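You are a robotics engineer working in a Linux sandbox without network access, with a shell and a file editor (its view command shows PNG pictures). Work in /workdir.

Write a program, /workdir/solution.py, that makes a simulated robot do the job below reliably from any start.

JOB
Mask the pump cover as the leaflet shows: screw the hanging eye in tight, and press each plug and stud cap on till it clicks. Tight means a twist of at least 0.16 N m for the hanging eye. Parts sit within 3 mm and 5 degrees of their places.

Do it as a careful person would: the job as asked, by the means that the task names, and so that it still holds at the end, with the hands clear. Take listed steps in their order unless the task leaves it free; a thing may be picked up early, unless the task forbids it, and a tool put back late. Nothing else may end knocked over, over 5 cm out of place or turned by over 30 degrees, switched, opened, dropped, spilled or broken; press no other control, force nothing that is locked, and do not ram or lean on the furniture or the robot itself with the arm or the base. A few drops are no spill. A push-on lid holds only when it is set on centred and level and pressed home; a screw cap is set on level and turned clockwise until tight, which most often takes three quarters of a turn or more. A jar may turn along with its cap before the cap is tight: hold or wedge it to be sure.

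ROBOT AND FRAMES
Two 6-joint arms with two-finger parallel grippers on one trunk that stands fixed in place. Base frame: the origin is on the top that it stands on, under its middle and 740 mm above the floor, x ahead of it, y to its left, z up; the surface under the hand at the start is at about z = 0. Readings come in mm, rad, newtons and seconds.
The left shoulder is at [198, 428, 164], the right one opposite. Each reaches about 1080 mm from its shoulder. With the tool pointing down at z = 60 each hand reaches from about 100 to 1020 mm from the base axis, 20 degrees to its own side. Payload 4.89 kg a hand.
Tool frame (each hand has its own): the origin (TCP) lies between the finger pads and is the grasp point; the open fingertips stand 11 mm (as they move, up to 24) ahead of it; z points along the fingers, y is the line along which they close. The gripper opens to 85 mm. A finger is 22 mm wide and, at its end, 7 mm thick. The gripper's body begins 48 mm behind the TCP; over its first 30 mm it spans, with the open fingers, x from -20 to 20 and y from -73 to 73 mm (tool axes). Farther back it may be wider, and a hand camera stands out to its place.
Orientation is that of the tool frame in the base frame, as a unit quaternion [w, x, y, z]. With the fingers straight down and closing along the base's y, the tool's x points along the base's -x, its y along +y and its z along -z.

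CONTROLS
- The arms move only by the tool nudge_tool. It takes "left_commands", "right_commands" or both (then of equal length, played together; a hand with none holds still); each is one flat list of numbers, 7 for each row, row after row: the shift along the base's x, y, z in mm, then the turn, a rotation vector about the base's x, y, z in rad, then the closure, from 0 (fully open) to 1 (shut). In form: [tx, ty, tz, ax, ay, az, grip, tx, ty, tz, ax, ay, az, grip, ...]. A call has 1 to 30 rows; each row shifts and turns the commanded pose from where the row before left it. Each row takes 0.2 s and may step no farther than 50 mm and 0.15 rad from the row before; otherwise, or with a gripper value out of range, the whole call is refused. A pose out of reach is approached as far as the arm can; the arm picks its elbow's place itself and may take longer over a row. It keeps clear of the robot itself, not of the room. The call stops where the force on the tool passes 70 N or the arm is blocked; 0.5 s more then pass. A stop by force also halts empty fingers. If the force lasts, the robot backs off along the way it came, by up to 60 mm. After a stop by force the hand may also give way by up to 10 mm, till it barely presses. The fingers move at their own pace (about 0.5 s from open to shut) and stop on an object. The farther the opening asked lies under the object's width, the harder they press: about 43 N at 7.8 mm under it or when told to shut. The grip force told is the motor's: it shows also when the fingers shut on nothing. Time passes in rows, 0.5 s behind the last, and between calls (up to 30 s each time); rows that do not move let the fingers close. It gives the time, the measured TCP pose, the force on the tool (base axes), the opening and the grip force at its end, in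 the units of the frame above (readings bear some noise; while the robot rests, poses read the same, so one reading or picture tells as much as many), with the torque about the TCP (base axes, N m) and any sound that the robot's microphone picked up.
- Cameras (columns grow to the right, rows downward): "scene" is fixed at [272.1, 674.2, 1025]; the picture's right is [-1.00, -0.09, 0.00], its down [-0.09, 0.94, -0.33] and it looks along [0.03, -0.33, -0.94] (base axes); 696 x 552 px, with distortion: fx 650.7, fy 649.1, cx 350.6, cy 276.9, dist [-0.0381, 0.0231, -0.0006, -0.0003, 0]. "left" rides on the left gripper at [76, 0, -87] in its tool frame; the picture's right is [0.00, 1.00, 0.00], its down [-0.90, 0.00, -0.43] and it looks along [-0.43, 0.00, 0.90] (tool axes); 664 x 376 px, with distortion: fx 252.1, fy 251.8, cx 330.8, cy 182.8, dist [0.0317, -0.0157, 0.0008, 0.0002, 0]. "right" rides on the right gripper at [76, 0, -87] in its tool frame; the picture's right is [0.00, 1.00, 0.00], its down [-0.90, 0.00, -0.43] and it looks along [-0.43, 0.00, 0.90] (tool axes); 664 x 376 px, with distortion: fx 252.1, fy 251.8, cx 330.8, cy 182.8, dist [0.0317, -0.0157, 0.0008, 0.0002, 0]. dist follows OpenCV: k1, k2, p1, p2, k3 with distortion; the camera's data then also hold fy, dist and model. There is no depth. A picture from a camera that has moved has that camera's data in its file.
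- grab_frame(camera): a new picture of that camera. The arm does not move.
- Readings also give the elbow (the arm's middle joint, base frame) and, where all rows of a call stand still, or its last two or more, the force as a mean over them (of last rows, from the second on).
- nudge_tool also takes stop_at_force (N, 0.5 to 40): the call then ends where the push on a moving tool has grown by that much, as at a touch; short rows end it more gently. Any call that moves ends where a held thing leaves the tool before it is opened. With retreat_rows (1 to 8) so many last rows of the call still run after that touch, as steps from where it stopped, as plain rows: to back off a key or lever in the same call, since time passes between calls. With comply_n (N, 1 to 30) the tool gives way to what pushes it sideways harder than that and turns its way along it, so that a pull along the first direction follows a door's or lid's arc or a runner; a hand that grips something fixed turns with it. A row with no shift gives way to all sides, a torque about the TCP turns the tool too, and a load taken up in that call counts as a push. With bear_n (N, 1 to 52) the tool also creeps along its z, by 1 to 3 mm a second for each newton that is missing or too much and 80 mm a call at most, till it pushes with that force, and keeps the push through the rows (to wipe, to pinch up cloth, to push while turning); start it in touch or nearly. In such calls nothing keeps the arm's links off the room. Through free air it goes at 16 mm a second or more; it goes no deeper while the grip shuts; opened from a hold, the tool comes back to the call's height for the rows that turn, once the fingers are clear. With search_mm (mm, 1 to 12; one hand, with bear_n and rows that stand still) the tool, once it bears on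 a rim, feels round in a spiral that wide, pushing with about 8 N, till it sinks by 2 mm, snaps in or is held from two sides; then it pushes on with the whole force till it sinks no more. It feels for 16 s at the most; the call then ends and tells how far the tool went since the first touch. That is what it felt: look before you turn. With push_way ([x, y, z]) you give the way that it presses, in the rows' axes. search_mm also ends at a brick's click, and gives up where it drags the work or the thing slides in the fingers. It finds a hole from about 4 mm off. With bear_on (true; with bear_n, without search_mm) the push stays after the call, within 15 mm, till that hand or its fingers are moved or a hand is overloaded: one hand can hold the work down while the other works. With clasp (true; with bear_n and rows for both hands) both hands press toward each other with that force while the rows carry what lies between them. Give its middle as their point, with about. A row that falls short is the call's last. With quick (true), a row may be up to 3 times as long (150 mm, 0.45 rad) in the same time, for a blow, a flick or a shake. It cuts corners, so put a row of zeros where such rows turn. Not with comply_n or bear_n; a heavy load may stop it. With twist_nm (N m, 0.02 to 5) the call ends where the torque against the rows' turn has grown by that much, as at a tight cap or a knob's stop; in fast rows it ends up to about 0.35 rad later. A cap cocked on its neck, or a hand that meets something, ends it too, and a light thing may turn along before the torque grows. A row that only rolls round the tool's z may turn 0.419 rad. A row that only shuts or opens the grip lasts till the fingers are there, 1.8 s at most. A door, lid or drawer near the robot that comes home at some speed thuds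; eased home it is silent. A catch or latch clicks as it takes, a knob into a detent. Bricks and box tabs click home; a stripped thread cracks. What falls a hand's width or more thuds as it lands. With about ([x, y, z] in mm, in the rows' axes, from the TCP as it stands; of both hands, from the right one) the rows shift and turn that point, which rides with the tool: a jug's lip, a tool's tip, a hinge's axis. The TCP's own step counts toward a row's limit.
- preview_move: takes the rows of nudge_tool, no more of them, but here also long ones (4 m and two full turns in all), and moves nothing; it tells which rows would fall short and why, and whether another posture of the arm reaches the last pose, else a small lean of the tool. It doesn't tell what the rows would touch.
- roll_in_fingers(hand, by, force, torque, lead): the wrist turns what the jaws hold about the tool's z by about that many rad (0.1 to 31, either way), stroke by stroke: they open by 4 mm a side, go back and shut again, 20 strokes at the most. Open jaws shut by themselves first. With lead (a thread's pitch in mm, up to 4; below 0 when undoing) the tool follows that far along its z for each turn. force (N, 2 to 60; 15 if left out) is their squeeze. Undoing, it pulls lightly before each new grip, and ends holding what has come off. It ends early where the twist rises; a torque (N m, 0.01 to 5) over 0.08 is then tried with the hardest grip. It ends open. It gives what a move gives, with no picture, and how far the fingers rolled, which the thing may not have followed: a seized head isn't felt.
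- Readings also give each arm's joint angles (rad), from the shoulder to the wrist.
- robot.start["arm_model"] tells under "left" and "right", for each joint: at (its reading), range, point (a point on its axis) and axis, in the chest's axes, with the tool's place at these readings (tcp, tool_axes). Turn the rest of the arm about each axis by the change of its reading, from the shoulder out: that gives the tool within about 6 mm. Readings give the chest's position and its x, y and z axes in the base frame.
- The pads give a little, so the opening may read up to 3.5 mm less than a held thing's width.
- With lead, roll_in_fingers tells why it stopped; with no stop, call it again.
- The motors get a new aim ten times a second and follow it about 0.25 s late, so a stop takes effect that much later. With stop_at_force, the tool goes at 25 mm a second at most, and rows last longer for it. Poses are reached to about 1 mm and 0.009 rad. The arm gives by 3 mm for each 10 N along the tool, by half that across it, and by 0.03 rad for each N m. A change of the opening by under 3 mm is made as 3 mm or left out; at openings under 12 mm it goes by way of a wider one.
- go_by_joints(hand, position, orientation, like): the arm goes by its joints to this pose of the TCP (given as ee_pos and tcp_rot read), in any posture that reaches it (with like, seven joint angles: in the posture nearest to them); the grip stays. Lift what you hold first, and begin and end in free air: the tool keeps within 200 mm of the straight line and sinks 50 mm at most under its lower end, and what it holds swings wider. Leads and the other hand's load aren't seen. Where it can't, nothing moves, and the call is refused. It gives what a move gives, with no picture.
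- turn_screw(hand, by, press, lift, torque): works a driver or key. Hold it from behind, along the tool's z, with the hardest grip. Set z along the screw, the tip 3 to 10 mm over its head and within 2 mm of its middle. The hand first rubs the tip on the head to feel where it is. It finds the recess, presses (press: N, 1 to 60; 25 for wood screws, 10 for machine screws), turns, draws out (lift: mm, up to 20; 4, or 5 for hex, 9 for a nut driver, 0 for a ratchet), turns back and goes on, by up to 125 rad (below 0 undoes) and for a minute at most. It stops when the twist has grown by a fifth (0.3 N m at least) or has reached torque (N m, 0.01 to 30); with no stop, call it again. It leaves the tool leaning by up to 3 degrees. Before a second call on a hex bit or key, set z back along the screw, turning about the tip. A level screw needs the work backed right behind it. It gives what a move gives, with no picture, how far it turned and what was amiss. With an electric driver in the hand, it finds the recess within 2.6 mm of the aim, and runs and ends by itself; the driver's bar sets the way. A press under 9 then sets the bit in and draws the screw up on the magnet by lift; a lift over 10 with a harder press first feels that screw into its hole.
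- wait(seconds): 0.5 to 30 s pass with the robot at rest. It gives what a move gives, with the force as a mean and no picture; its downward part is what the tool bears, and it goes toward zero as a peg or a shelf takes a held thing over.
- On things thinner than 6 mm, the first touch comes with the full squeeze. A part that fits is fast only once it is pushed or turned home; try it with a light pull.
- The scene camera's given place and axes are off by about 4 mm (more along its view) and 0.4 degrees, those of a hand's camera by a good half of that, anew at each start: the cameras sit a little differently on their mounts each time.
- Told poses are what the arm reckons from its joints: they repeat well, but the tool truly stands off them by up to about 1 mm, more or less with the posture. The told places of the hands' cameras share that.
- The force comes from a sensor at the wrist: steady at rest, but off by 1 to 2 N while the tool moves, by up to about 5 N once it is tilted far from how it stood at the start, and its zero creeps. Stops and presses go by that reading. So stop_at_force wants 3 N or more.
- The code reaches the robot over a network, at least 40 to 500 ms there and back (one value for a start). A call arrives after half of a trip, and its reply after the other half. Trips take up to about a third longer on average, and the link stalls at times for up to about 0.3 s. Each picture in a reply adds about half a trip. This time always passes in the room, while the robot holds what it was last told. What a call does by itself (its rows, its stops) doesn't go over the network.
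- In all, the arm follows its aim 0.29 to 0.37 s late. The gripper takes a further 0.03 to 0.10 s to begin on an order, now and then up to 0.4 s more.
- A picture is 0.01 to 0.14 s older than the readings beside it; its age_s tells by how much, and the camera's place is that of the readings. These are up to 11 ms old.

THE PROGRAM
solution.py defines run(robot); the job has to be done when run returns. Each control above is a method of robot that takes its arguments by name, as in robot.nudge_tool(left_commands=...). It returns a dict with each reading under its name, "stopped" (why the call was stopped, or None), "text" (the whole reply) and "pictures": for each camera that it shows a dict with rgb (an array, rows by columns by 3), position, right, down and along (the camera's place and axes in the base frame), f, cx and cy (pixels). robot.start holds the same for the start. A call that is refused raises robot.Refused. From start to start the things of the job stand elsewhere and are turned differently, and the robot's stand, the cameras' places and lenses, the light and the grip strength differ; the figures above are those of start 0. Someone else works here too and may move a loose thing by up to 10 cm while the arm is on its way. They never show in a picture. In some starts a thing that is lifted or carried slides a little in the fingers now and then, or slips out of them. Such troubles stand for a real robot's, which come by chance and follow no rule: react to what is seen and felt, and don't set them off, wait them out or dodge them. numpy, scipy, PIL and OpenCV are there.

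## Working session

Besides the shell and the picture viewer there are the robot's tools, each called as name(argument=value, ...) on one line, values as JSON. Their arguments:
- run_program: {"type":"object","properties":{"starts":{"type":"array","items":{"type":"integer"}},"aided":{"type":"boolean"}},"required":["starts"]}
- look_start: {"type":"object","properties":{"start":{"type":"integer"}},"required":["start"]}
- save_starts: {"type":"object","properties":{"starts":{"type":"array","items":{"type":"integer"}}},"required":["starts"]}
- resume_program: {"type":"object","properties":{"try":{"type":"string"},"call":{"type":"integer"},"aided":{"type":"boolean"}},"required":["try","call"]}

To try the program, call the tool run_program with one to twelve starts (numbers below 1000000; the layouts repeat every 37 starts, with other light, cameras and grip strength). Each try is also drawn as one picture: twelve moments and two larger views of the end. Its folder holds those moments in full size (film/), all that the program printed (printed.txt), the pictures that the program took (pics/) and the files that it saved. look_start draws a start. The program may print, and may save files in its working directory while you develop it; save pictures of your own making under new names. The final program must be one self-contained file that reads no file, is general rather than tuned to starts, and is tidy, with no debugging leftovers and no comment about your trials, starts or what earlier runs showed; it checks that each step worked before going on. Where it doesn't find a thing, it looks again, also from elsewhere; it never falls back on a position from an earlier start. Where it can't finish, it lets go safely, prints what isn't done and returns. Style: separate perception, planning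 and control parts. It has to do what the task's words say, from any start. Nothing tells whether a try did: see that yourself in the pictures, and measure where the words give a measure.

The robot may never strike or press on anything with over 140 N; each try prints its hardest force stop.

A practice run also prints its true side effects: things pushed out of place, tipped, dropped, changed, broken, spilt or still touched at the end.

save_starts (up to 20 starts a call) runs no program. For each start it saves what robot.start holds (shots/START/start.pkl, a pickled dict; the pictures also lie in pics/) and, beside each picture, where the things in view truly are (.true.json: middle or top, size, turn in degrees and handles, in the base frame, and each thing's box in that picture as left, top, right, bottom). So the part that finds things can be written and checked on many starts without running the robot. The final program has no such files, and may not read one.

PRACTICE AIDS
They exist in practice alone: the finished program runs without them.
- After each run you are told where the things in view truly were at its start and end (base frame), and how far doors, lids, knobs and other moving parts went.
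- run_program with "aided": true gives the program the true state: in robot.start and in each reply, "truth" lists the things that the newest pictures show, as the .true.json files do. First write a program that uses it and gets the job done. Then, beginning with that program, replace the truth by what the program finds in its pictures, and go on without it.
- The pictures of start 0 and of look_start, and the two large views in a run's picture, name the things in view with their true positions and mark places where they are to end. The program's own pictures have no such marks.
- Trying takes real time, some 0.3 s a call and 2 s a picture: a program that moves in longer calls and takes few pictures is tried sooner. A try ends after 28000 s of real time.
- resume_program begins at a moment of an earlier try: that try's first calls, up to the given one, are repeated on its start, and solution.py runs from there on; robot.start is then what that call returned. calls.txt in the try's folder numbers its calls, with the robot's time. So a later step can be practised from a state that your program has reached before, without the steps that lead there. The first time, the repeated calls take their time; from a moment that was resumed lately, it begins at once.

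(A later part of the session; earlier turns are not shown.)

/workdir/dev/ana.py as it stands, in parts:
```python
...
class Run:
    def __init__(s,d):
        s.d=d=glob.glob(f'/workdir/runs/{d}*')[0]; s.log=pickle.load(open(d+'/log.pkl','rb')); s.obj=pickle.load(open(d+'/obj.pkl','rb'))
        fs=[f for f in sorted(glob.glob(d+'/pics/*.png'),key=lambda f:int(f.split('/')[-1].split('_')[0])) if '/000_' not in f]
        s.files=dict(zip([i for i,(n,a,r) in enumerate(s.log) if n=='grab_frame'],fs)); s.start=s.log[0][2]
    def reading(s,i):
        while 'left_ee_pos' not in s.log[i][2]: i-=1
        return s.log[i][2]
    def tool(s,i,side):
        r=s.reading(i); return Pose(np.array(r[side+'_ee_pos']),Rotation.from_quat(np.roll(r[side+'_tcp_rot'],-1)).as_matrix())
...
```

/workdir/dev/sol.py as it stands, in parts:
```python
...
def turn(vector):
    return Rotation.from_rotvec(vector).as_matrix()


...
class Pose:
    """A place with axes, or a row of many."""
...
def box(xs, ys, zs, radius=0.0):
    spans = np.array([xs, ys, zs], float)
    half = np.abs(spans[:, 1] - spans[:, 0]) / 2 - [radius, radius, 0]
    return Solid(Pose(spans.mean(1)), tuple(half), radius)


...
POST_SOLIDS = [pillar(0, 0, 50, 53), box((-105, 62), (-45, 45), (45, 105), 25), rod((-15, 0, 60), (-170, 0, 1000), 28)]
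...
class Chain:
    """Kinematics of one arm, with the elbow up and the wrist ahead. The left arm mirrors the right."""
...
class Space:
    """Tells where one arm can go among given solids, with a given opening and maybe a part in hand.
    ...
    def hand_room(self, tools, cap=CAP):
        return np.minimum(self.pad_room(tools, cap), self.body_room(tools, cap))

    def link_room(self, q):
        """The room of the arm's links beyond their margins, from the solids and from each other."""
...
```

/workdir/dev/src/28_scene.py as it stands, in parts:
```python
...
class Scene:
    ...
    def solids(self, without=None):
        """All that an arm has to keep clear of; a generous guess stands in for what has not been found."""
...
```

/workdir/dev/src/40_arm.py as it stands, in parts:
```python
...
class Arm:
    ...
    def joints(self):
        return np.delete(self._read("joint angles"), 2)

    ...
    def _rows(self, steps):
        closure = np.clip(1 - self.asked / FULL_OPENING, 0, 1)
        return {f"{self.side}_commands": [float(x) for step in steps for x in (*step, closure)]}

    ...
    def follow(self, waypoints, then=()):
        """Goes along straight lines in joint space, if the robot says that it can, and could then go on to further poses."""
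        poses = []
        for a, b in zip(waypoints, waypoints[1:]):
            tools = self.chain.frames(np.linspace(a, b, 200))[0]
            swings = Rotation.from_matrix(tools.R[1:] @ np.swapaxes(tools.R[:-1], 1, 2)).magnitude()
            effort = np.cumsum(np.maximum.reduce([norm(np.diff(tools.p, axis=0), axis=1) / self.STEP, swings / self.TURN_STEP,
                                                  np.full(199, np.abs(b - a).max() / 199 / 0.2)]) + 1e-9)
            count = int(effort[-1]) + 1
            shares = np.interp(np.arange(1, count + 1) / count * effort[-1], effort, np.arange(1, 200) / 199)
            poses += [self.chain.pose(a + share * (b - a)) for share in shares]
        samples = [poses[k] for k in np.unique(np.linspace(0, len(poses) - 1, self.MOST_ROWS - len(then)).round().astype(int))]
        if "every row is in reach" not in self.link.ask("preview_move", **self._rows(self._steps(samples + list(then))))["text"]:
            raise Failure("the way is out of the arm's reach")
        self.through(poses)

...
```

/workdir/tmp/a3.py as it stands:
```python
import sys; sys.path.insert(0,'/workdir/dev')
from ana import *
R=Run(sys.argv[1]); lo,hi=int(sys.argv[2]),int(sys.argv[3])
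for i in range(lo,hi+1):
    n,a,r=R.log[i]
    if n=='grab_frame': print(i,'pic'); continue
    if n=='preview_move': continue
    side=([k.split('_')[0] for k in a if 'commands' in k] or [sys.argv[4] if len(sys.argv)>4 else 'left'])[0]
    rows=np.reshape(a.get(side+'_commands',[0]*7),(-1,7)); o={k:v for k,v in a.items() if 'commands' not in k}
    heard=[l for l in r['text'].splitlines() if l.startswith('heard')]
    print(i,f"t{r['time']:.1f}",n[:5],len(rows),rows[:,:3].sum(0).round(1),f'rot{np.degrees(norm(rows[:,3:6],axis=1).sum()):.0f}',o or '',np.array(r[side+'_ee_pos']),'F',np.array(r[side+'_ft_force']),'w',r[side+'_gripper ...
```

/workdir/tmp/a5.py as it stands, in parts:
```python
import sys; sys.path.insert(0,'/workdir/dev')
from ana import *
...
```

run_program(starts=[0,1,2,4,5,9,11,14,17,22,25,36], aided=true)

```text
start 0: the program ran to its end; ended at 1520 s after 803 calls; force stops 0; side effects: none; picture: runs/023_start0/film.png
truly, at the start (base frame, mm): pump cover middle [270.0, 276.0, 25.0], turned -134.0 degrees; large plug middle [370.0, 534.0, 22.0], turned -129.0 degrees; small plug middle [192.0, 412.0, 7.0], turned -130.0 degrees; small plug middle [479.0, 592.0, 7.0], turned 91.0 degrees; stud cap middle [46.0, 164.0, 19.0], turned 4.0 degrees; stud cap middle [296.0, 153.0, 7.0], turned 121.0 degrees; stud cap middle [407.0, 245.0, 7.0], turned 73.0 degrees; hanging eye middle [372.0, 201.0, 8.0], turned -79.0 degrees; leaflet middle [520.0, 72.0, 133.0], turned -147.0 degrees
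truly, at the end (base frame, mm): pump cover middle [271.0, 276.0, 25.0], turned -134.0 degrees; large plug middle [262.0, 284.0, 53.0], turned 174.0 degrees; small plug middle [223.0, 227.0, 42.0], turned -85.0 degrees; small plug middle [318.0, 325.0, 42.0], turned 58.0 degrees; stud cap middle [247.0, 179.0, 30.0], turned -158.0 degrees; stud cap middle [294.0, 373.0, 30.0], turned -11.0 degrees; stud cap middle [367.0, 302.0, 30.0], turned -19.0 degrees; stud cap middle [174.0, 250.0, 30.0], turned -102.0 degrees; hanging eye middle [308.0, 240.0, 45.0], turned -51.0 degrees; leaflet middle [520.0, 72.0, 133.0], turned -147.0 degrees; peg board middle [44.0, 174.0, 11.0], turned -127.0 degrees; plug block middle [368.0, 491.0, 11.0], turned -129.0 degrees
wall 2373 cpu 103 calls 804 failures ["travel the way is out of the arm's reach", "travel the way is out of the arm's reach", "travel the way is out of the arm's reach", "travel the way is out of the arm's reach", 'travel the part slipped out of the fingers', 'inspect the small plug is not where it was seen', 'stand_in_seat the stud cap does not go into its seat', 'withdraw the part slipped out of the fingers', 'stand_in_seat the stud cap does not go into its seat', 'stand_in_seat the stud cap does not go into its seat']

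start 1: the program ran to its end; ended at 1020 s after 617 calls; force stops 0; side effects: none; picture: runs/023_start1/film.png
truly, at the start (base frame, mm): pump cover middle [332.0, 190.0, 25.0], turned 129.0 degrees; large plug middle [456.0, 269.0, 17.0], turned 113.0 degrees; small plug middle [356.0, 357.0, 7.0], turned 5.0 degrees; small plug middle [206.0, 317.0, 7.0], turned -70.0 degrees; stud cap middle [126.0, 178.0, 7.0], turned 21.0 degrees; stud cap middle [217.0, 271.0, 7.0], turned -111.0 degrees; stud cap middle [120.0, 226.0, 7.0], turned -132.0 degrees; stud cap middle [288.0, 367.0, 7.0], turned -89.0 degrees; hanging eye middle [427.0, 415.0, 8.0], turned 96.0 degrees; leaflet middle [504.0, -2.0, 133.0], turned -136.0 degrees; peg board middle [159.0, 103.0, 11.0], turned -135.0 degrees
truly, at the end (base frame, mm): pump cover middle [334.0, 191.0, 25.0], turned 129.0 degrees; large plug middle [343.0, 199.0, 53.0], turned 108.0 degrees; small plug middle [291.0, 244.0, 42.0], turned 61.0 degrees; small plug middle [376.0, 139.0, 42.0], turned -161.0 degrees; stud cap middle [240.0, 226.0, 30.0], turned -78.0 degrees; stud cap middle [348.0, 93.0, 30.0], turned -154.0 degrees; stud cap middle [427.0, 157.0, 30.0], turned 77.0 degrees; stud cap middle [319.0, 290.0, 30.0], turned -176.0 degrees; hanging eye middle [293.0, 159.0, 45.0], turned 174.0 degrees; peg board middle [159.0, 103.0, 11.0], turned -135.0 degrees; leaflet middle [504.0, -2.0, 133.0], turned -136.0 degrees; plug block middle [533.0, 388.0, 11.0], turned -144.0 degrees
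wall 1738 cpu 74 calls 618 failures ['travel the part slipped out of the fingers', 'stand_in_seat the stud cap does not go into its seat', 'stand_in_seat the stud cap does not go into its seat', 'travel the part slipped out of the fingers']

start 2: the program ran to its end; ended at 1074 s after 576 calls; force stops 0; side effects: none; picture: runs/023_start2/film.png
truly, at the start (base frame, mm): pump cover middle [286.0, 193.0, 25.0], turned -135.0 degrees; large plug middle [215.0, 309.0, 17.0], turned 153.0 degrees; small plug middle [455.0, 557.0, 7.0], turned 43.0 degrees; small plug middle [529.0, 415.0, 7.0], turned -16.0 degrees; stud cap middle [146.0, 169.0, 7.0], turned -118.0 degrees; stud cap middle [410.0, 169.0, 7.0], turned 37.0 degrees; stud cap middle [108.0, -30.0, 7.0], turned -119.0 degrees; hanging eye middle [312.0, 381.0, 8.0], turned 57.0 degrees; leaflet middle [521.0, 37.0, 133.0], turned -127.0 degrees; plug block middle [363.0, 448.0, 11.0], turned -124.0 degrees; peg board middle [63.0, 117.0, 11.0], turned -134.0 degrees
truly, at the end (base frame, mm): pump cover middle [287.0, 196.0, 25.0], turned -134.0 degrees; large plug middle [278.0, 204.0, 53.0], turned 122.0 degrees; small plug middle [239.0, 147.0, 42.0], turned -52.0 degrees; small plug middle [334.0, 244.0, 42.0], turned 53.0 degrees; stud cap middle [383.0, 222.0, 30.0], turned -84.0 degrees; stud cap middle [263.0, 99.0, 30.0], turned -73.0 degrees; stud cap middle [190.0, 170.0, 30.0], turned -76.0 degrees; stud cap middle [310.0, 293.0, 30.0], turned 12.0 degrees; hanging eye middle [324.0, 159.0, 45.0], turned -162.0 degrees; peg board middle [63.0, 117.0, 11.0], turned -134.0 degrees; plug block middle [363.0, 448.0, 11.0], turned -124.0 degrees; leaflet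 middle [521.0, 37.0, 133.0], turned -127.0 degrees
wall 1814 cpu 89 calls 577 failures ['stand_in_seat the stud cap does not go into its seat', 'stand_in_seat the stud cap does not go into its seat']

start 4: the program ran to its end; ended at 997 s after 492 calls; force stops 0; side effects: none; picture: runs/023_start4/film.png
truly, at the start (base frame, mm): pump cover middle [272.0, -270.0, 25.0], turned -45.0 degrees; large plug middle [-37.0, -155.0, 17.0], turned -119.0 degrees; small plug middle [313.0, -138.0, 7.0], turned 59.0 degrees; small plug middle [184.0, 14.0, 7.0], turned -177.0 degrees; stud cap middle [552.0, -460.0, 7.0], turned 162.0 degrees; stud cap middle [242.0, -434.0, 7.0], turned 169.0 degrees; stud cap middle [114.0, -278.0, 7.0], turned 132.0 degrees; stud cap middle [204.0, -360.0, 7.0], turned -17.0 degrees; hanging eye middle [97.0, -124.0, 25.0], turned 104.0 degrees; leaflet middle [576.0, -147.0, 133.0], turned -32.0 degrees; peg board middle [428.0, -442.0, 11.0], turned -45.0 degrees
truly, at the end (base frame, mm): pump cover middle [271.0, -270.0, 25.0], turned -44.0 degrees; large plug middle [263.0, -279.0, 53.0], turned 91.0 degrees; small plug middle [223.0, -222.0, 42.0], turned 52.0 degrees; small plug middle [320.0, -318.0, 42.0], turned -95.0 degrees; stud cap middle [174.0, -246.0, 30.0], turned 87.0 degrees; stud cap middle [297.0, -367.0, 30.0], turned -58.0 degrees; stud cap middle [246.0, -173.0, 30.0], turned 42.0 degrees; stud cap middle [369.0, -294.0, 30.0], turned -72.0 degrees; hanging eye middle [308.0, -233.0, 45.0], turned -107.0 degrees; peg board middle [428.0, -442.0, 11.0], turned -45.0 degrees; plug block middle [128.0, -128.0, 11.0], turned -45.0 degrees; leaflet middle [576.0, -147.0,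 133.0], turned -32.0 degrees
wall 1627 cpu 55 calls 493 failures ['stand_in_seat the stud cap does not go into its seat']

start 5: the program ran to its end; ended at 1041 s after 662 calls; force stops 0; side effects: none; picture: runs/023_start5/film.png
truly, at the start (base frame, mm): pump cover middle [314.0, 204.0, 25.0], turned -130.0 degrees; large plug middle [488.0, 262.0, 17.0], turned 178.0 degrees; small plug middle [326.0, 468.0, 7.0], turned -114.0 degrees; small plug middle [309.0, 397.0, 7.0], turned -85.0 degrees; stud cap middle [177.0, -47.0, 7.0], turned 38.0 degrees; stud cap middle [55.0, 143.0, 7.0], turned 178.0 degrees; stud cap middle [119.0, 174.0, 7.0], turned 84.0 degrees; stud cap middle [112.0, 137.0, 15.0], turned 131.0 degrees; hanging eye middle [550.0, 407.0, 8.0], turned -172.0 degrees; leaflet middle [576.0, 79.0, 133.0], turned -129.0 degrees; plug block middle [455.0, 386.0, 11.0], turned -140.0 degrees; peg board middle [133.0, 66.0, 11.0], turned -139.0 degrees
truly, at the end (base frame, mm): pump cover middle [314.0, 204.0, 25.0], turned -130.0 degrees; large plug middle [305.0, 212.0, 53.0], turned -74.0 degrees; small plug middle [270.0, 152.0, 42.0], turned -87.0 degrees; small plug middle [357.0, 257.0, 42.0], turned -122.0 degrees; stud cap middle [330.0, 303.0, 30.0], turned 49.0 degrees; stud cap middle [408.0, 238.0, 30.0], turned 23.0 degrees; stud cap middle [298.0, 106.0, 30.0], turned -148.0 degrees; stud cap middle [219.0, 171.0, 30.0], turned -106.0 degrees; hanging eye middle [354.0, 171.0, 45.0], turned -69.0 degrees; peg board middle [133.0, 66.0, 11.0], turned -139.0 degrees; plug block middle [455.0, 386.0, 11.0], turned -140.0 degrees; leaflet middle [576.0, 79.0, 133.0], turned -129.0 degrees
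wall 1729 cpu 90 calls 663 failures ['stand_in_seat the hanging eye does not go into its seat', 'inspect the hanging eye is not where it was seen', 'travel the part slipped out of the fingers', 'stand_in_seat the stud cap does not go into its seat']

start 9: the program ran to its end; ended at 868 s after 546 calls; force stops 0; side effects: none; picture: runs/023_start9/film.png
truly, at the start (base frame, mm): pump cover middle [239.0, 316.0, 25.0], turned -116.0 degrees; large plug middle [483.0, 555.0, 17.0], turned -127.0 degrees; small plug middle [479.0, 350.0, 7.0], turned 16.0 degrees; small plug middle [305.0, 533.0, 7.0], turned -55.0 degrees; stud cap middle [280.0, 139.0, 7.0], turned -172.0 degrees; stud cap middle [72.0, 228.0, 14.0], turned 103.0 degrees; stud cap middle [144.0, 109.0, 7.0], turned -57.0 degrees; hanging eye middle [576.0, 427.0, 8.0], turned -17.0 degrees; leaflet middle [382.0, 37.0, 133.0], turned -131.0 degrees
truly, at the end (base frame, mm): pump cover middle [239.0, 316.0, 25.0], turned -116.0 degrees; large plug middle [229.0, 322.0, 54.0], turned -39.0 degrees; small plug middle [479.0, 350.0, 7.0], turned 16.0 degrees; small plug middle [305.0, 533.0, 7.0], turned -55.0 degrees; stud cap middle [280.0, 139.0, 7.0], turned -172.0 degrees; stud cap middle [72.0, 228.0, 14.0], turned 103.0 degrees; stud cap middle [144.0, 109.0, 7.0], turned -57.0 degrees; stud cap middle [105.0, 2.0, 7.0], turned -135.0 degrees; hanging eye middle [286.0, 293.0, 45.0], turned -76.0 degrees; peg board middle [86.0, 152.0, 11.0], turned -142.0 degrees; plug block middle [431.0, 445.0, 11.0], turned -135.0 degrees; leaflet middle [382.0, 37.0, 133.0], turned -131.0 degrees
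Giving up: the large plug did not click.
Not done: 1 x large plug.
Not done: 2 x small plug.
Not done: 4 x stud cap.
wall 1504 cpu 36 calls 547 failures ['stand_in_seat the hanging eye does not go into its seat', 'stand_in_seat the large plug does not go into its seat', 'fit_next the large plug did not click', 'fit_next the large plug did not click', 'fit_next the large plug did not click', 'fit_next the large plug did not click', 'fit_next the large plug did not click', 'fit_next the large plug did not click', 'fit_next the large plug did not click', 'fit_next the large plug did not click', 'fit_next the large plug did not click', 'fit_next the large plug did not click', 'fit_next the large plug did not click', 'fit_next the large plug did not click', 'fit_next the large plug did not click']

start 11: the program ran to its end; ended at 654 s after 425 calls; force stops 0; side effects: none; picture: runs/023_start11/film.png
truly, at the start (base frame, mm): pump cover middle [274.0, 344.0, 25.0], turned 140.0 degrees; large plug middle [570.0, 490.0, 17.0], turned -167.0 degrees; small plug middle [430.0, 205.0, 7.0], turned 103.0 degrees; small plug middle [244.0, 198.0, 7.0], turned 30.0 degrees; stud cap middle [151.0, 30.0, 7.0], turned -161.0 degrees; stud cap middle [163.0, 101.0, 7.0], turned -77.0 degrees; stud cap middle [10.0, 175.0, 13.0], turned 144.0 degrees; stud cap middle [97.0, 205.0, 13.0], turned 65.0 degrees; hanging eye middle [507.0, 341.0, 8.0], turned 109.0 degrees; leaflet middle [526.0, 65.0, 133.0], turned -129.0 degrees; plug block middle [431.0, 445.0, 11.0], turned -135.0 degrees
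truly, at the end (base frame, mm): pump cover middle [276.0, 344.0, 25.0], turned 140.0 degrees; large plug middle [284.0, 353.0, 53.0], turned 152.0 degrees; small plug middle [224.0, 388.0, 43.0], turned -43.0 degrees; small plug middle [329.0, 301.0, 42.0], turned 27.0 degrees; stud cap middle [151.0, 30.0, 7.0], turned -161.0 degrees; stud cap middle [163.0, 101.0, 7.0], turned -77.0 degrees; stud cap middle [10.0, 175.0, 13.0], turned 144.0 degrees; stud cap middle [97.0, 205.0, 13.0], turned 65.0 degrees; hanging eye middle [243.0, 304.0, 45.0], turned -151.0 degrees; plug block middle [431.0, 445.0, 11.0], turned -135.0 degrees; peg board middle [70.0, 142.0, 11.0], turned -120.0 degrees
Giving up: the way is out of the arm's reach.
Not done: 1 x small plug.
Not done: 4 x stud cap.
wall 979 cpu 34 calls 426 failures ["travel the way is out of the arm's reach", "travel the way is out of the arm's reach", "travel the way is out of the arm's reach", "travel the way is out of the arm's reach", "travel the way is out of the arm's reach", "travel the way is out of the arm's reach", "travel the way is out of the arm's reach", "travel the way is out of the arm's reach", "travel the way is out of the arm's reach", "travel the way is out of the arm's reach", "travel the way is out of the arm's reach", "travel the way is out of the arm's reach", "travel the way is out of the arm's reach", "travel the way is out of the arm's reach"]

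start 14: the program ran to its end; ended at 926 s after 590 calls; force stops 0; side effects: none; picture: runs/023_start14/film.png
truly, at the start (base frame, mm): pump cover middle [222.0, -316.0, 25.0], turned 128.0 degrees; large plug middle [315.0, -134.0, 17.0], turned 114.0 degrees; small plug middle [381.0, -234.0, 7.0], turned 1.0 degrees; stud cap middle [320.0, -448.0, 7.0], turned 153.0 degrees; stud cap middle [397.0, -492.0, 19.0], turned 80.0 degrees; stud cap middle [504.0, -371.0, 7.0], turned 85.0 degrees; stud cap middle [518.0, -418.0, 7.0], turned 133.0 degrees; hanging eye middle [205.0, -49.0, 8.0], turned -81.0 degrees; leaflet middle [577.0, -149.0, 133.0], turned -37.0 degrees; peg board middle [424.0, -478.0, 11.0], turned -48.0 degrees
truly, at the end (base frame, mm): pump cover middle [222.0, -316.0, 25.0], turned 128.0 degrees; large plug middle [231.0, -309.0, 54.0], turned 6.0 degrees; small plug middle [381.0, -234.0, 7.0], turned 1.0 degrees; small plug middle [52.0, -224.0, 7.0], turned 23.0 degrees; stud cap middle [320.0, -448.0, 7.0], turned 153.0 degrees; stud cap middle [397.0, -492.0, 19.0], turned 80.0 degrees; stud cap middle [504.0, -371.0, 7.0], turned 85.0 degrees; stud cap middle [518.0, -418.0, 7.0], turned 133.0 degrees; hanging eye middle [180.0, -348.0, 45.0], turned -43.0 degrees; plug block middle [120.0, -134.0, 11.0], turned -45.0 degrees; peg board middle [424.0, -478.0, 11.0], turned -48.0 degrees; leaflet middle [577.0, -149.0, 133.0], turned -37.0 degrees
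Giving up: the large plug did not click.
Not done: 1 x large plug.
Not done: 2 x small plug.
Not done: 4 x stud cap.
wall 1500 cpu 22 calls 591 failures ['fit_next the large plug did not click', 'fit_next the large plug did not click', 'fit_next the large plug did not click', 'fit_next the large plug did not click', 'fit_next the large plug did not click', 'fit_next the large plug did not click', 'fit_next the large plug did not click', 'fit_next the large plug did not click', 'fit_next the large plug did not click', 'fit_next the large plug did not click', 'fit_next the large plug did not click', 'fit_next the large plug did not click', 'fit_next the large plug did not click', 'fit_next the large plug did not click']

start 17: the program ran to its end; ended at 1422 s after 931 calls; force stops 0; side effects: none; picture: runs/023_start17/film.png
truly, at the start (base frame, mm): pump cover middle [296.0, -211.0, 25.0], turned -42.0 degrees; large plug middle [164.0, 137.0, 17.0], turned -148.0 degrees; small plug middle [4.0, -181.0, 7.0], turned -160.0 degrees; small plug middle [185.0, -345.0, 7.0], turned -130.0 degrees; stud cap middle [413.0, -447.0, 7.0], turned 139.0 degrees; stud cap middle [457.0, -317.0, 19.0], turned 35.0 degrees; stud cap middle [364.0, -381.0, 7.0], turned 170.0 degrees; stud cap middle [342.0, -429.0, 7.0], turned 156.0 degrees; hanging eye middle [139.0, -131.0, 8.0], turned -33.0 degrees; leaflet middle [527.0, 4.0, 133.0], turned -45.0 degrees; plug block middle [179.0, -26.0, 11.0], turned -51.0 degrees; peg board middle [468.0, -370.0, 11.0], turned -35.0 degrees
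truly, at the end (base frame, mm): pump cover middle [296.0, -211.0, 25.0], turned -42.0 degrees; large plug middle [287.0, -220.0, 53.0], turned -160.0 degrees; small plug middle [346.0, -256.0, 42.0], turned -109.0 degrees; small plug middle [245.0, -165.0, 42.0], turned -19.0 degrees; stud cap middle [198.0, -191.0, 30.0], turned -110.0 degrees; stud cap middle [266.0, -115.0, 30.0], turned 137.0 degrees; stud cap middle [394.0, -231.0, 30.0], turned 158.0 degrees; stud cap middle [325.0, -306.0, 30.0], turned -44.0 degrees; hanging eye middle [330.0, -172.0, 45.0], turned -98.0 degrees; plug block middle [179.0, -26.0, 11.0], turned -51.0 degrees; peg board middle [468.0, -370.0, 11.0], turned -35.0 degrees; leaflet middle [527.0, 4.0, 133.0], turned -45.0 degrees
wall 2308 cpu 175 calls 932 failures ["travel the way is out of the arm's reach", "travel the way is out of the arm's reach", "travel the way is out of the arm's reach", "travel the way is out of the arm's reach", "travel the way is out of the arm's reach", "travel the way is out of the arm's reach", "travel the way is out of the arm's reach", "travel the way is out of the arm's reach", "travel the way is out of the arm's reach", "travel the way is out of the arm's reach", "travel the way is out of the arm's reach", "travel the way is out of the arm's reach", 'stand_in_seat the stud cap does not go into its seat', 'pick the fingers missed the stud cap', 'travel the part slipped out of the fingers', 'stand_in_seat the stud cap does not go into its seat', 'travel the part slipped out of the fingers']

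start 22: the program ran to its end; ended at 854 s after 539 calls; force stops 0; side effects: none; picture: runs/023_start22/film.png
truly, at the start (base frame, mm): pump cover middle [283.0, -193.0, 25.0], turned -53.0 degrees; large plug middle [-17.0, -114.0, 17.0], turned 53.0 degrees; small plug middle [65.0, 72.0, 7.0], turned -31.0 degrees; small plug middle [165.0, -312.0, 7.0], turned -138.0 degrees; stud cap middle [351.0, -336.0, 7.0], turned -133.0 degrees; stud cap middle [214.0, -337.0, 7.0], turned -10.0 degrees; stud cap middle [525.0, -405.0, 7.0], turned 74.0 degrees; stud cap middle [562.0, -397.0, 7.0], turned -150.0 degrees; hanging eye middle [158.0, 101.0, 13.0], turned 102.0 degrees; leaflet middle [564.0, -46.0, 133.0], turned -55.0 degrees; peg board middle [428.0, -371.0, 11.0], turned -45.0 degrees; plug block middle [188.0, 12.0, 11.0], turned -33.0 degrees
truly, at the end (base frame, mm): pump cover middle [283.0, -194.0, 25.0], turned -53.0 degrees; large plug middle [273.0, -201.0, 53.0], turned 44.0 degrees; small plug middle [323.0, -248.0, 42.0], turned -87.0 degrees; small plug middle [242.0, -139.0, 42.0], turned -90.0 degrees; stud cap middle [190.0, -156.0, 30.0], turned 129.0 degrees; stud cap middle [375.0, -232.0, 30.0], turned -77.0 degrees; stud cap middle [293.0, -293.0, 30.0], turned -75.0 degrees; stud cap middle [272.0, -94.0, 30.0], turned 100.0 degrees; hanging eye middle [324.0, -163.0, 45.0], turned 104.0 degrees; peg board middle [428.0, -371.0, 11.0], turned -45.0 degrees; leaflet middle [564.0, -46.0, 133.0], turned -55.0 degrees; plug block middle [188.0, 12.0, 11.0], turned -33.0 degrees
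wall 1460 cpu 64 calls 540 failures ['stand_in_seat the stud cap does not go into its seat']

start 25: the program ran to its end; ended at 838 s after 521 calls; force stops 0; side effects: none; picture: runs/023_start25/film.png
truly, at the start (base frame, mm): pump cover middle [343.0, 174.0, 25.0], turned 48.0 degrees; large plug middle [242.0, 452.0, 17.0], turned -106.0 degrees; small plug middle [390.0, 369.0, 7.0], turned 2.0 degrees; small plug middle [285.0, 302.0, 7.0], turned 113.0 degrees; stud cap middle [207.0, 8.0, 7.0], turned -80.0 degrees; stud cap middle [255.0, 54.0, 7.0], turned 28.0 degrees; stud cap middle [245.0, 347.0, 7.0], turned -131.0 degrees; hanging eye middle [574.0, 424.0, 8.0], turned 81.0 degrees; leaflet middle [467.0, 11.0, 133.0], turned -137.0 degrees; plug block middle [514.0, 340.0, 11.0], turned -143.0 degrees
truly, at the end (base frame, mm): pump cover middle [343.0, 174.0, 25.0], turned 48.0 degrees; large plug middle [352.0, 166.0, 53.0], turned -104.0 degrees; small plug middle [388.0, 225.0, 42.0], turned 17.0 degrees; small plug middle [297.0, 124.0, 42.0], turned 165.0 degrees; stud cap middle [438.0, 204.0, 30.0], turned 87.0 degrees; stud cap middle [363.0, 272.0, 30.0], turned 75.0 degrees; stud cap middle [247.0, 145.0, 30.0], turned -95.0 degrees; stud cap middle [323.0, 76.0, 30.0], turned -122.0 degrees; hanging eye middle [304.0, 209.0, 45.0], turned -3.0 degrees; plug block middle [514.0, 340.0, 11.0], turned -143.0 degrees; leaflet middle [467.0, 11.0, 133.0], turned -137.0 degrees; peg board middle [124.0, 67.0, 11.0], turned -135.0 degrees
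wall 1410 cpu 62 calls 522 failures ['pick the part slipped out of the fingers']

start 36: the program ran to its end; ended at 867 s after 539 calls; force stops 0; side effects: none; picture: runs/023_start36/film.png
truly, at the start (base frame, mm): pump cover middle [293.0, 218.0, 25.0], turned -139.0 degrees; large plug middle [445.0, 550.0, 17.0], turned 52.0 degrees; small plug middle [502.0, 526.0, 7.0], turned 86.0 degrees; small plug middle [534.0, 309.0, 7.0], turned 137.0 degrees; stud cap middle [374.0, 144.0, 7.0], turned -112.0 degrees; stud cap middle [199.0, 34.0, 7.0], turned -73.0 degrees; stud cap middle [213.0, 15.0, 7.0], turned 20.0 degrees; hanging eye middle [368.0, 446.0, 8.0], turned -149.0 degrees; leaflet middle [571.0, 57.0, 133.0], turned -125.0 degrees; plug block middle [431.0, 375.0, 11.0], turned -135.0 degrees; peg board middle [130.0, 68.0, 11.0], turned -116.0 degrees
truly, at the end (base frame, mm): pump cover middle [293.0, 216.0, 25.0], turned -140.0 degrees; large plug middle [285.0, 225.0, 53.0], turned 49.0 degrees; small plug middle [344.0, 260.0, 42.0], turned 64.0 degrees; small plug middle [241.0, 172.0, 42.0], turned -99.0 degrees; stud cap middle [391.0, 233.0, 30.0], turned 74.0 degrees; stud cap middle [194.0, 199.0, 30.0], turned 153.0 degrees; stud cap middle [260.0, 121.0, 30.0], turned -16.0 degrees; stud cap middle [325.0, 311.0, 30.0], turned 23.0 degrees; hanging eye middle [326.0, 176.0, 45.0], turned -162.0 degrees; plug block middle [431.0, 375.0, 11.0], turned -135.0 degrees; leaflet middle [571.0, 57.0, 133.0], turned -125.0 degrees; peg board middle [130.0, 68.0, 11.0], turned -116.0 degrees
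wall 1525 cpu 80 calls 540 failures ['stand_in_seat the stud cap does not go into its seat']
```

```bash
cd /workdir
export OMP_NUM_THREADS=1; sed -i "s#f'/workdir/runs/{d}\*')\[0\]#f'/workdir/runs/{d}' if '_' not in d else '/workdir/runs/'+d.replace('_','_start'))[0]#" dev/ana.py; grep -n "glob.glob" dev/ana.py | head -2 | cut -c1-200; sed -n '3,45p' runs/023_start9/trace.txt | cut -c1-170
```

```text
5:        s.d=d=glob.glob(f'/workdir/runs/{d}' if '_' not in d else '/workdir/runs/'+d.replace('_','_start'))[0]; s.log=pickle.load(open(d+'/log.pkl','rb')); s.obj=pickle.load(open(d+'/obj.pkl','rb'))
6:        fs=[f for f in sorted(glob.glob(d+'/pics/*.png'),key=lambda f:int(f.split('/')[-1].split('_')[0])) if '/000_' not in f]
[36] review <steel [573.8 420.6   6.6] az-107 el-10 s0.45 l0.52> <red [483.3 555.8  17. ] az0 el90 s0.84 l0.57> <blue [479.3 351.1   7.4] az-95 el8 s0.79 l0.62> <blue [30
[36] transfer left direct steel[573.8 420.6   6.6] tilt-32 slant68 w36/48 m14.2 
[45] review  
[45] inspect <steel [573.9 420.    6.6] az-107 el-10 s0.48 l0.52> 
[45] transfer left direct steel[573.9 420.    6.6] tilt-32 slant68 w36/48 m14.2 
[51] pick w36.0 
[51] seating [299.9 309.4  60.6] m5.4 lean68 seat0 
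[54] fit_cover d[-0.6  0.4  0. ] 0.11 s0.77 n184 
[80] lead_in False off[-2.6 -2.7  5.8] F[2.  1.4 0.3] 
[80] !! stand_in_seat the hanging eye does not go into its seat
[82] laying [393.4 320.8  26.8] m15.0 lean-32 (3s)
[88] lay <steel [389.3 317.9   6.8] az30 el-10 s0.48 l1.00> 
[88] transfer left direct steel[389.3 317.9   6.8] tilt-45 slant55 w36/48 m15.1 
[97] review  
[97] inspect <steel [389.6 318.4   6.6] az30 el-10 s0.45 l0.57> 
[97] transfer left direct steel[389.6 318.4   6.6] tilt-45 slant55 w36/48 m15.0 
[103] pick w36.0 
[103] seating [305.1 295.6  64.5] m5.4 lean55 seat0 
[106] fit_cover d[ 0.5 -0.4 -0. ] 0.08 s0.79 n289 
[116] lead_in True off[ 0.8 -0.9 -0.9] F[ 2.5  0.5 -3.4] 
[127] fit_cover d[ 0.5 -0.6 -0.1] 0.10 s0.71 n1006 
[127] standing_part <steel [286.1 293.4  57.2] az41 el90 s0.71 l1.00> d[ 0.4 -0.8 -0.8] 
[127] sweep left end90 stroke180 m16.4 
[184] tighten True 0.240 
[186] screw -28.040528388153486 
[186] transfer left direct red[483.3 555.8  17. ] tilt-12 slant12 w38/50 m16.4 
[195] review  
[195] inspect <red [482.5 554.8  16.5] az-119 el8 s0.35 l0.54> 
[195] transfer left direct red[482.5 554.8  16.5] tilt-32 slant50 w38/50 m16.2 
[201] pick w34.0 
[201] seating [235.3 311.7  78.8] m5.4 lean50 seat1 
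[204] fit_cover d[0.  0.2 0. ] 0.15 s0.73 n93 
[230] lead_in False off[-1.3  2.7  9.1] F[-0.6  0.2 -0.3] 
[230] !! stand_in_seat the large plug does not go into its seat
[232] laying [359.5 257.8  37.8] m16.4 lean50 (3s)
[238] lay <red [352.8 248.1  17.1] az-120 el90 s0.35 l1.00> 
[238] transfer left direct red[352.8 248.1  17.1] tilt-12 slant12 w38/50 m16.4 
[247] review  
[247] inspect <red [348.1 251.3  16.5] az63 el8 s0.84 l0.59> 
[247] transfer left direct red[348.1 251.3  16.5] tilt-24 slant58 w38/50 m16.3 
[253] pick w36.0 
[253] seating [240.6 319.3  77.5] m5.4 lean58 seat1 
[256] fit_cover d[ 0.3  0.  -0. ] 0.08 s0.90 n63 
```

```bash
cd /workdir && grep -n -m12 -A3 "pressing" runs/023_start14/trace.txt | head -16 | cut -c1-170; grep -B12 -A4 -m1 "out of the arm" runs/023_start11/trace.txt | cut -c1-170; tail -5 runs/023_start11/trace.txt
```

```text
32:[272] pressing right [ 232.2 -305.3   94.3] m-0.4 lean8 
33-[286] press False 
34-[286] !! fit_next the large plug did not click
35-[294] fit_cover d[ 0.1  0.1 -0. ] 0.07 s0.66 n677 
--
37:[294] pressing right [ 232.2 -305.3   94.3] m-0.4 lean8 
38-[309] press False 
39-[309] !! fit_next the large plug did not click
40-[318] fit_cover d[-0.1  0.2 -0. ] 0.09 s0.67 n677 
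--
42:[318] pressing right [ 232.2 -305.3   94.3] m-0.4 lean8 
43-[333] press False 
44-[333] !! fit_next the large plug did not click
45-[342] fit_cover d[ 0.1  0.1 -0. ] 0.08 s0.66 n678 
--
47:[342] pressing right [ 232.2 -305.3   94.3] m-0.4 lean8 
[36] review <steel [512.4 344.7   6.6] az16 el-10 s0.46 l0.52> <red [569.2 491.3  15.9] az0 el90 s0.81 l0.56> <blue [428.3 206.8   7.4] az-7 el8 s0.78 l0.63> <blue [243.4
[36] transfer left direct steel[512.4 344.7   6.6] tilt45 slant55 w36/48 m15.3 
[45] review  
[45] inspect <steel [512.7 344.3   6.6] az19 el-10 s0.51 l0.58> 
[45] transfer left direct steel[512.7 344.3   6.6] tilt45 slant55 w36/48 m15.3 
[51] pick w36.0 
[51] seating [246.5 285.8  64.3] m5.4 lean-55 seat0 
[54] fit_cover d[0.8 0.9 0.1] 0.32 s0.62 n337 
[60] lead_in True off[ 0.2 -1.  -0.6] F[ 0.6 -0.3 -1.1] 
[71] fit_cover d[-0.9 -1.3 -0. ] 0.24 s0.67 n947 
[71] standing_part <steel [239.8 304.9  56.8] az-139 el90 s0.54 l1.00> d[-0.5 -0.8 -1.2] 
[71] sweep right end158 stroke180 m16.4 
[72] !! travel the way is out of the arm's reach
[84] fit_cover d[ 0.1 -0.  -0. ] 0.05 s0.71 n902 
[84] standing_part <steel [239.8 304.4  57.5] az-96 el89 s0.63 l1.00> d[ 0.2  0.1 -0.5] 
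[84] sweep right end158 stroke180 m16.4 
[101] fit_cover d[ 0.6 -0.1  0.1] 0.22 s0.70 n1751 
[412] !! travel the way is out of the arm's reach
[421] fit_cover d[-0.2  0.1 -0. ] 0.01 s0.60 n501 
[421] standing_part <blue [223.8 387.1  41.6] az106 el87 s0.80 l1.00> d[ 0.7 -0.8 -1.3] 
[421] pressing right [223.1 387.9  82.3] m1.0 lean0 
[422] !! travel the way is out of the arm's reach
```

```bash
cd /workdir && export OMP_NUM_THREADS=1; python3 tmp/a3.py 023_14 273 286 | cut -c1-170; grep -m1 -A4 "lead_in True" <(sed -n '40,70p' runs/023_start9/trace.txt) | cut -c1-150;  sed -n '18,60p' runs/023_start11/trace.txt | grep -v "fit_cover\|review" | cut -c1-130 | head -32
```

```text
274 t485.2 nudge 14 [-24.  108.7  49.3] rot97  [ 232.1 -305.4  139. ] F [ 0.8 -0.7  0. ] w 0.0 
275 t487.6 nudge 8 [  0.    0.  -35.9] rot0 {'stop_at_force': 6} [ 232.1 -305.1  102.9] F [ 0.6 -0.4  0.8] w 0.0 
276 t488.8 wait 1 [0 0 0] rot0 {'seconds': 0.5} [ 31.3 216.7 636.9] F [ 0.3 -0.6  0.1] w 85.2 
277 t492.3 nudge 17 [  0.   -0.1 -12.9] rot0 {'stop_at_force': 4} [ 232.8 -305.1   95. ] F [ 0.2 -0.1  1.3] w 0.0 stopped in row 14 (right hand): the force on the t
278 t493.7 nudge 3 [ 0.   0.  -2.4] rot0  [ 233.1 -304.9   94.8] F [0.  0.1 5.9] w 0.0 
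279 t495.1 nudge 3 [ 0.   0.  -2.4] rot0  [ 233.  -304.4   94.5] F [ 0.9  1.  11.2] w 0.0 
280 t496.6 nudge 3 [ 0.   0.  -2.4] rot0  [ 233.7 -304.2   93.6] F [-0.8  1.9 15.6] w 0.0 
281 t498.0 nudge 3 [ 0.   0.  -2.4] rot0  [ 233.7 -304.3   93.6] F [-1.2  1.5 23.4] w 0.0 
282 t499.4 nudge 3 [ 0.   0.  -2.4] rot0  [ 233.8 -304.1   93.6] F [-3.6 -1.5 32.8] w 0.0 
283 t500.9 nudge 3 [ 0.   0.  -2.4] rot0  [ 234.  -304.2   93.5] F [-5.2 -1.8 38.7] w 0.0 
284 t502.3 nudge 3 [ 0.   0.  -2.4] rot0  [ 234.1 -304.1   93.5] F [-6.7 -2.9 44.5] w 0.0 
285 t503.7 nudge 3 [ 0.   0.  -2.4] rot0  [ 234.6 -304.2   93.4] F [-9.2 -3.3 53.3] w 0.0 
286 t505.4 nudge 4 [ 0.  0. 45.] rot0  [ 232.2 -305.1  120.6] F [ 0.5  0.  -0.3] w 0.0 
[258] lead_in True off[-0.1  0.1 -0.2] F[ 0.   1.3 -1. ] 
[266] fit_cover d[ 0.1  0.4 -0. ] 0.00 s0.67 n642 
[266] standing_part <red [228.2 321.4  52.1] az16 el88 s0.93 l1.00> d[-0.5 -0.2 -1.9] 
[266] pressing left [230.3 318.7  94.3] m-0.4 lean8 
[280] press False 
[84] sweep right end158 stroke180 m16.4 
[101] calibrate [273.7 343.9   0.1] yaw140.03 s0.70 n1751 mount[-1.7  0.3  2.1] 
[158] tighten True 0.230 
[160] screw -29.358086355162193 
[160] transfer left direct red[569.2 491.3  15.9] tilt0 slant0 w38/50 m16.7 
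[177] calibrate [275.5 344.8   0. ] yaw140.25 s0.73 n1650 mount[-1.4 -3.7 -2.3] 
[186] inspect <red [569.3 490.1  15.8] az0 el90 s0.78 l0.55> 
[186] transfer left direct red[569.3 490.1  15.8] tilt0 slant0 w38/50 m16.7 
[192] pick w35.6 
[192] seating [283.3 354.   84.5] m5.4 lean0 seat1 
[197] lead_in True off[-0.6 -0.  -0.8] F[ 0.8 -0.2  0.4] 
[205] standing_part <red [282.3 353.4  52.2] az40 el86 s0.88 l1.00> d[-1.  -0.6 -1.8] 
[205] pressing left [283.2 354.   94.5] m1.0 lean0 
[215] press True 
[215] transfer left direct blue[243.4 199.6   7.4] tilt-32 slant50 w19/31 m16.0 
[224] inspect <blue [243.3 199.7   7.4] az-80 el8 s0.78 l0.64> 
[224] transfer left direct blue[243.3 199.7   7.4] tilt-32 slant50 w19/31 m16.0 
[230] pick w18.0 
[230] seating [339.  314.7  67.2] m5.4 lean50 seat2 
[235] lead_in True off[ 0.3 -0.  -1.5] F[-0.5 -1.2 -1.1] 
[243] standing_part <blue [327.5 300.1  41.1] az71 el86 s0.78 l1.00> d[-0.3 -1.3 -1.8] 
[243] pressing left [327.8 301.3  82.3] m1.0 lean0 
[252] press True 
[252] transfer left relay blue[428.3 206.8   7.4] tilt0 slant82 w19/31 m10.8 
[261] inspect <blue [428.6 205.7   7.4] az-7 el8 s0.88 l0.64> 
[261] transfer left relay blue[428.6 205.7   7.4] tilt0 slant82 w19/31 m10.8 
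[261] laying [469.9 288.8  25.4] m15.7 lean-0 (3s)
[267] pick w18.0 
[273] lay <blue [459.8 282.7   7.5] az30 el7 s0.88 l1.00> 
[273] transfer left direct blue[459.8 282.7   7.5] tilt45 slant38 w19/31 m15.7 
[282] inspect <blue [459.6 282.9   7.4] az32 el8 s0.81 l0.63> 
[282] transfer left direct blue[459.6 282.9   7.4] tilt45 slant37 w19/31 m15.7 
```

```bash
cd /workdir && export OMP_NUM_THREADS=1; cat > tmp/a6.py <<'E'
import sys; sys.path.insert(0,'/workdir/dev')
from ana import *
import re
for d in sorted(glob.glob(f'/workdir/runs/{sys.argv[1]}_start*')):
    R=Run(sys.argv[1]+'_'+d.split('start')[1]); seen=set()
    for i,(n,a,r) in enumerate(R.log):
        if n=='preview_move' and 'every row is in reach' not in r['text']:
            side=[k for k in a][0].split('_')[0]; t=r['text'].replace('\n',' | ')
            key=re.sub(r'[\d.\-]+','',t)
            if key not in seen: print(d[-7:],i,side,len(a[side+'_commands'])//7,t[:420]); seen.add(key)
E
python3 tmp/a6.py 023
```

```text
_start0 229 right 26 right hand would fall short: row 25, 26 (row 25: the arm would meet the robot's body; short by 15.0 mm and 0.122 rad; no clear posture reaches the last pose from here)
_start0 242 right 26 right hand would fall short: row 25, 26 (row 25: the arm would meet the robot's body; short by 14.0 mm and 0.105 rad; no clear posture reaches the last pose from here; it does with the tool turned by [-0.209, 0.349, 0.332] rad about the base axes)
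start11 72 left 22 left hand would fall short: row 16, 17, 18, 19, 20, 21, 22 (row 16: the arm would meet the robot's body; short by 36.0 mm and 0.105 rad; another posture of the arm reaches the last pose)
start17 283 left 21 left hand would fall short: row 20, 21 (row 20: the arm would meet the robot's body; short by 19.0 mm and 0.105 rad; no clear posture reaches the last pose from here)
start17 348 left 30 left hand would fall short: row 28, 29, 30 (row 28: the arm would meet the robot's body; short by 3.0 mm and 0.07 rad; no clear posture reaches the last pose from here)
```

```bash
cd /workdir && export OMP_NUM_THREADS=1; cat > tmp/a7.py <<'E'
import sys; sys.path.insert(0,'/workdir/dev')
from ana import *
import re
def rows_of(R,i):
    n,a,r=R.log[i]; side=[k for k in a][0].split('_')[0]; P=R.tool(i-1,side); out=[]
    for row in np.reshape(a[side+'_commands'],(-1,7)):
        P=Pose(P.p+row[:3],turn(row[3:6])@P.R); out.append(P)
    return side,out
if __name__=='__main__':
  for run,i in [x.split(':') for x in sys.argv[1:]]:
    R=Run(run); i=int(i); side,P=rows_of(R,i); ch=Chain(side,R.start); other='left' if side=='right' else 'right'; oc=Chain(other,R.start); oq=np.delete(R.reading(i)[other+'_joint angles'],2)
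    k=int(re.search(r'row (\d+)',R.log[i][2]['text']).group(1))-1
    print(run,i,side,'other q',oq,'start q',np.delete(R.reading(i)[side+'_joint angles'],2))
    for j in sorted({max(k-2,0),max(k-1,0),k,len(P)-1}):
        q=ch.joints(P[j]); sp=lambda S:Space(ch,S,85)
        far=[box((3000,3001),(0,1),(0,1))]
        print('  ',j+1,P[j].p,P[j].axis,'q',q,'self %.0f'%sp(far).link_room(q)[0],'post link %.0f hand %.0f'%(sp(POST_SOLIDS).link_room(q)[0],sp(POST_SOLIDS).hand_room(Pose.row([P[j]]),300.)[0]),'other hand %.0f'%sp(oc.solids(oq)).hand_room(Pose.row([P[j]]),300.)[0], 'own base hand %.0f'%sp(ch.solids(q)[:3]).hand_room(Pose.row([P[j]]),300.)[0])
E
python3 tmp/a7.py 023_0:229 023_0:242 023_11:72 023_11:412 023_17:283 023_17:348; grep -B6 -A3 -m1 "out of the arm" runs/023_start0/trace.txt | cut -c1-150;  grep -B6 -A3 -m1 "out of the arm" runs/023_start17/trace.txt | cut -c1-150
```

```text
023_0 229 right other q [ 2.36 -0.1   0.71  0.6   1.57 -0.01] start q [ 1.15  1.04  0.7   1.86  1.4  -0.93]
   23 [209.29 421.41  96.61] [-0.19  0.35 -0.92] q [1.15 0.83 1.15 2.24 1.25 1.99] self 25 post link 25 hand 300 other hand 22 own base hand 300
   24 [198.54 420.16  84.72] [-0.2   0.35 -0.91] q [1.16 0.84 1.18 2.28 1.24 2.13] self 25 post link 25 hand 300 other hand 18 own base hand 300
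   25 [187.7  418.47  72.97] [-0.2   0.35 -0.91] q [1.17 0.84 1.2  2.31 1.24 2.26] self 25 post link 25 hand 300 other hand 4 own base hand 300
   26 [187.7  418.47  27.97] [-0.2   0.35 -0.91] q [1.17 0.9  1.23 2.39 1.24 2.26] self 25 post link 25 hand 300 other hand 4 own base hand 300
023_0 242 right other q [ 2.36 -0.1   0.71  0.6   1.57 -0.01] start q [ 1.16  1.04  0.69  1.85  1.41 -0.93]
   23 [212.94 422.44  92.33] [-0.29  0.53 -0.79] q [1.09 0.82 1.31 2.54 1.04 2.01] self 25 post link 25 hand 300 other hand 29 own base hand 300
   24 [201.34 419.27  81.71] [-0.3   0.54 -0.79] q [1.1  0.83 1.34 2.58 1.03 2.14] self 25 post link 25 hand 300 other hand 22 own base hand 300
   25 [189.57 415.48  71.45] [-0.31  0.55 -0.78] q [1.1  0.83 1.38 2.63 1.02 2.28] self 25 post link 25 hand 298 other hand 9 own base hand 300
   26 [189.57 415.48  26.45] [-0.31  0.55 -0.78] q [1.1  0.9  1.39 2.71 1.02 2.28] self 25 post link 25 hand 296 other hand 9 own base hand 300
023_11 72 left other q [ 1.   -0.4   1.    0.6   1.57 -0.  ] start q [ 0.43  0.21  2.05  1.42  1.65 -0.06]
   14 [ 10.79 111.09 553.94] [ 0.07  0.25 -0.97] q [ 1.38 -0.16  1.11  0.72  1.69 -0.01] self 25 post link 25 hand 47 other hand 132 own base hand 300
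   15 [-30.28 119.17 569.41] [ 0.09  0.21 -0.97] q [ 1.51 -0.15  1.06  0.71  1.67 -0.01] self 25 post link 17 hand 37 other hand 158 own base hand 300
   16 [-69.85 133.2  584.55] [ 0.1   0.17 -0.98] q [ 1.63 -0.14  1.01  0.69  1.66 -0.01] self 25 post link 8 hand 31 other hand 189 own base hand 300
   22 [-232.14  318.69  668.38] [ 0.01 -0.   -1.  ] q [ 2.36 -0.1   0.7   0.6   1.58  0.01] self 25 post link 25 hand 232 other hand 300 own base hand 300
023_11 412 left other q [ 1.   -0.4   1.    0.6   1.57  0.  ] start q [-1.23 -0.15  2.48  1.5   1.71 -0.13]
   21 [ -0.73 104.74 545.8 ] [-0.03  0.19 -0.98] q [ 1.34 -0.2   1.17  0.78  1.58  0.05] self 25 post link 25 hand 38 other hand 138 own base hand 300
   22 [-36.29 113.16 560.97] [-0.01  0.17 -0.99] q [ 1.45 -0.18  1.11  0.76  1.58  0.05] self 25 post link 25 hand 40 other hand 155 own base hand 300
   23 [-70.72 126.13 575.8 ] [ 0.01  0.15 -0.99] q [ 1.57 -0.17  1.06  0.74  1.58  0.04] self 25 post link 17 hand 31 other hand 181 own base hand 300
   30 [-232.17  318.9   668.61] [-0.  0. -1.] q [ 2.36 -0.1   0.7   0.6   1.57 -0.  ] self 25 post link 25 hand 232 other hand 300 own base hand 300
023_17 283 left other q [ 2.37 -0.1   0.7   0.61  1.58  0.01] start q [1.22 1.02 0.66 1.54 1.73 2.28]
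   18 [ 210.31 -349.56   81.16] [ 0.33 -0.47 -0.82] q [1.26 0.7  1.61 2.9  1.74 0.42] self 25 post link 25 hand 202 other hand 13 own base hand 300
   19 [ 192.15 -339.72   75.79] [ 0.33 -0.51 -0.8 ] q [1.28 0.69 1.68 3.   1.74 0.31] self 25 post link 25 hand 181 other hand 9 own base hand 300
   20 [ 174.02 -328.26   71.52] [ 0.32 -0.54 -0.77] q [1.29 0.68 1.74 3.09 1.74 0.2 ] self 25 post link 25 hand 161 other hand 8 own base hand 300
   21 [ 174.02 -328.26   26.52] [ 0.32 -0.54 -0.77] q [1.29 0.77 1.75 3.18 1.74 0.2 ] self 25 post link 20 hand 150 other hand 8 own base hand 300
023_17 348 left other q [ 2.37 -0.1   0.7   0.61  1.58  0.01] start q [1.22 1.02 0.67 1.55 1.74 2.27]
   26 [ 200.7  -329.61   72.11] [ 0.1  -0.1  -0.99] q [ 1.23  0.71  1.36  2.2   1.63 -2.45] self 25 post link 25 hand 259 other hand 19 own base hand 300
   27 [ 195.03 -331.16   72.05] [ 0.1  -0.12 -0.99] q [ 1.23  0.71  1.37  2.23  1.63 -2.57] self 25 post link 25 hand 254 other hand 11 own base hand 300
   28 [ 183.57 -333.88   72.21] [ 0.11 -0.16 -0.98] q [ 1.25  0.7   1.4   2.28  1.62 -2.81] self 25 post link 25 hand 247 other hand 1 own base hand 300
   30 [ 177.78 -335.05   27.42] [ 0.11 -0.18 -0.98] q [ 1.25  0.75  1.45  2.4   1.62 -2.93] self 25 post link 25 hand 237 other hand -4 own base hand 300
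[219] fit_cover d[ 0.1 -0.4 -0. ] 0.06 s0.79 n1307 
[219] calibrate [270.8 275.8  -0. ] yaw-134.01 s0.79 n1307 mount[-1.   0.1  0.2] 
[228] review  
[228] inspect <blue [191.5 411.8   7.4] az120 el8 s0.79 l0.63> 
[228] transfer right relay blue[191.5 411.8   7.4] tilt24 slant106 w19/31 m10.2 
[228] laying [502.  357.6  27.7] m15.9 lean24 (3s)
[229] !! travel the way is out of the arm's reach
[232] transfer right relay blue[191.5 411.8   7.4] tilt39 slant121 w19/31 m10.1 
[241] review  
[241] inspect <blue [191.6 411.8   7.4] az120 el8 s0.81 l0.63> 
[255] transfer left direct blue[ 184.4 -345.6    7.4] tilt-39 slant43 w19/31 m15.9 
[273] fit_cover d[-0.9  0.3 -0. ] 0.17 s0.79 n1323 
[273] calibrate [ 294.8 -210.5   -0. ] yaw-42.46 s0.79 n1323 mount[ 1.  -2.2 -2. ] 
[282] review  
[282] inspect <blue [ 184.  -345.4    7.4] az120 el8 s0.69 l0.62> 
[282] transfer left direct blue[ 184.  -345.4    7.4] tilt-39 slant43 w19/31 m15.9 
[283] !! travel the way is out of the arm's reach
[286] transfer left direct blue[ 184.  -345.4    7.4] tilt39 slant43 w19/31 m15.9 
[295] review  
[295] inspect <blue [ 184.1 -345.5    7.4] az121 el8 s0.77 l0.62> 
```

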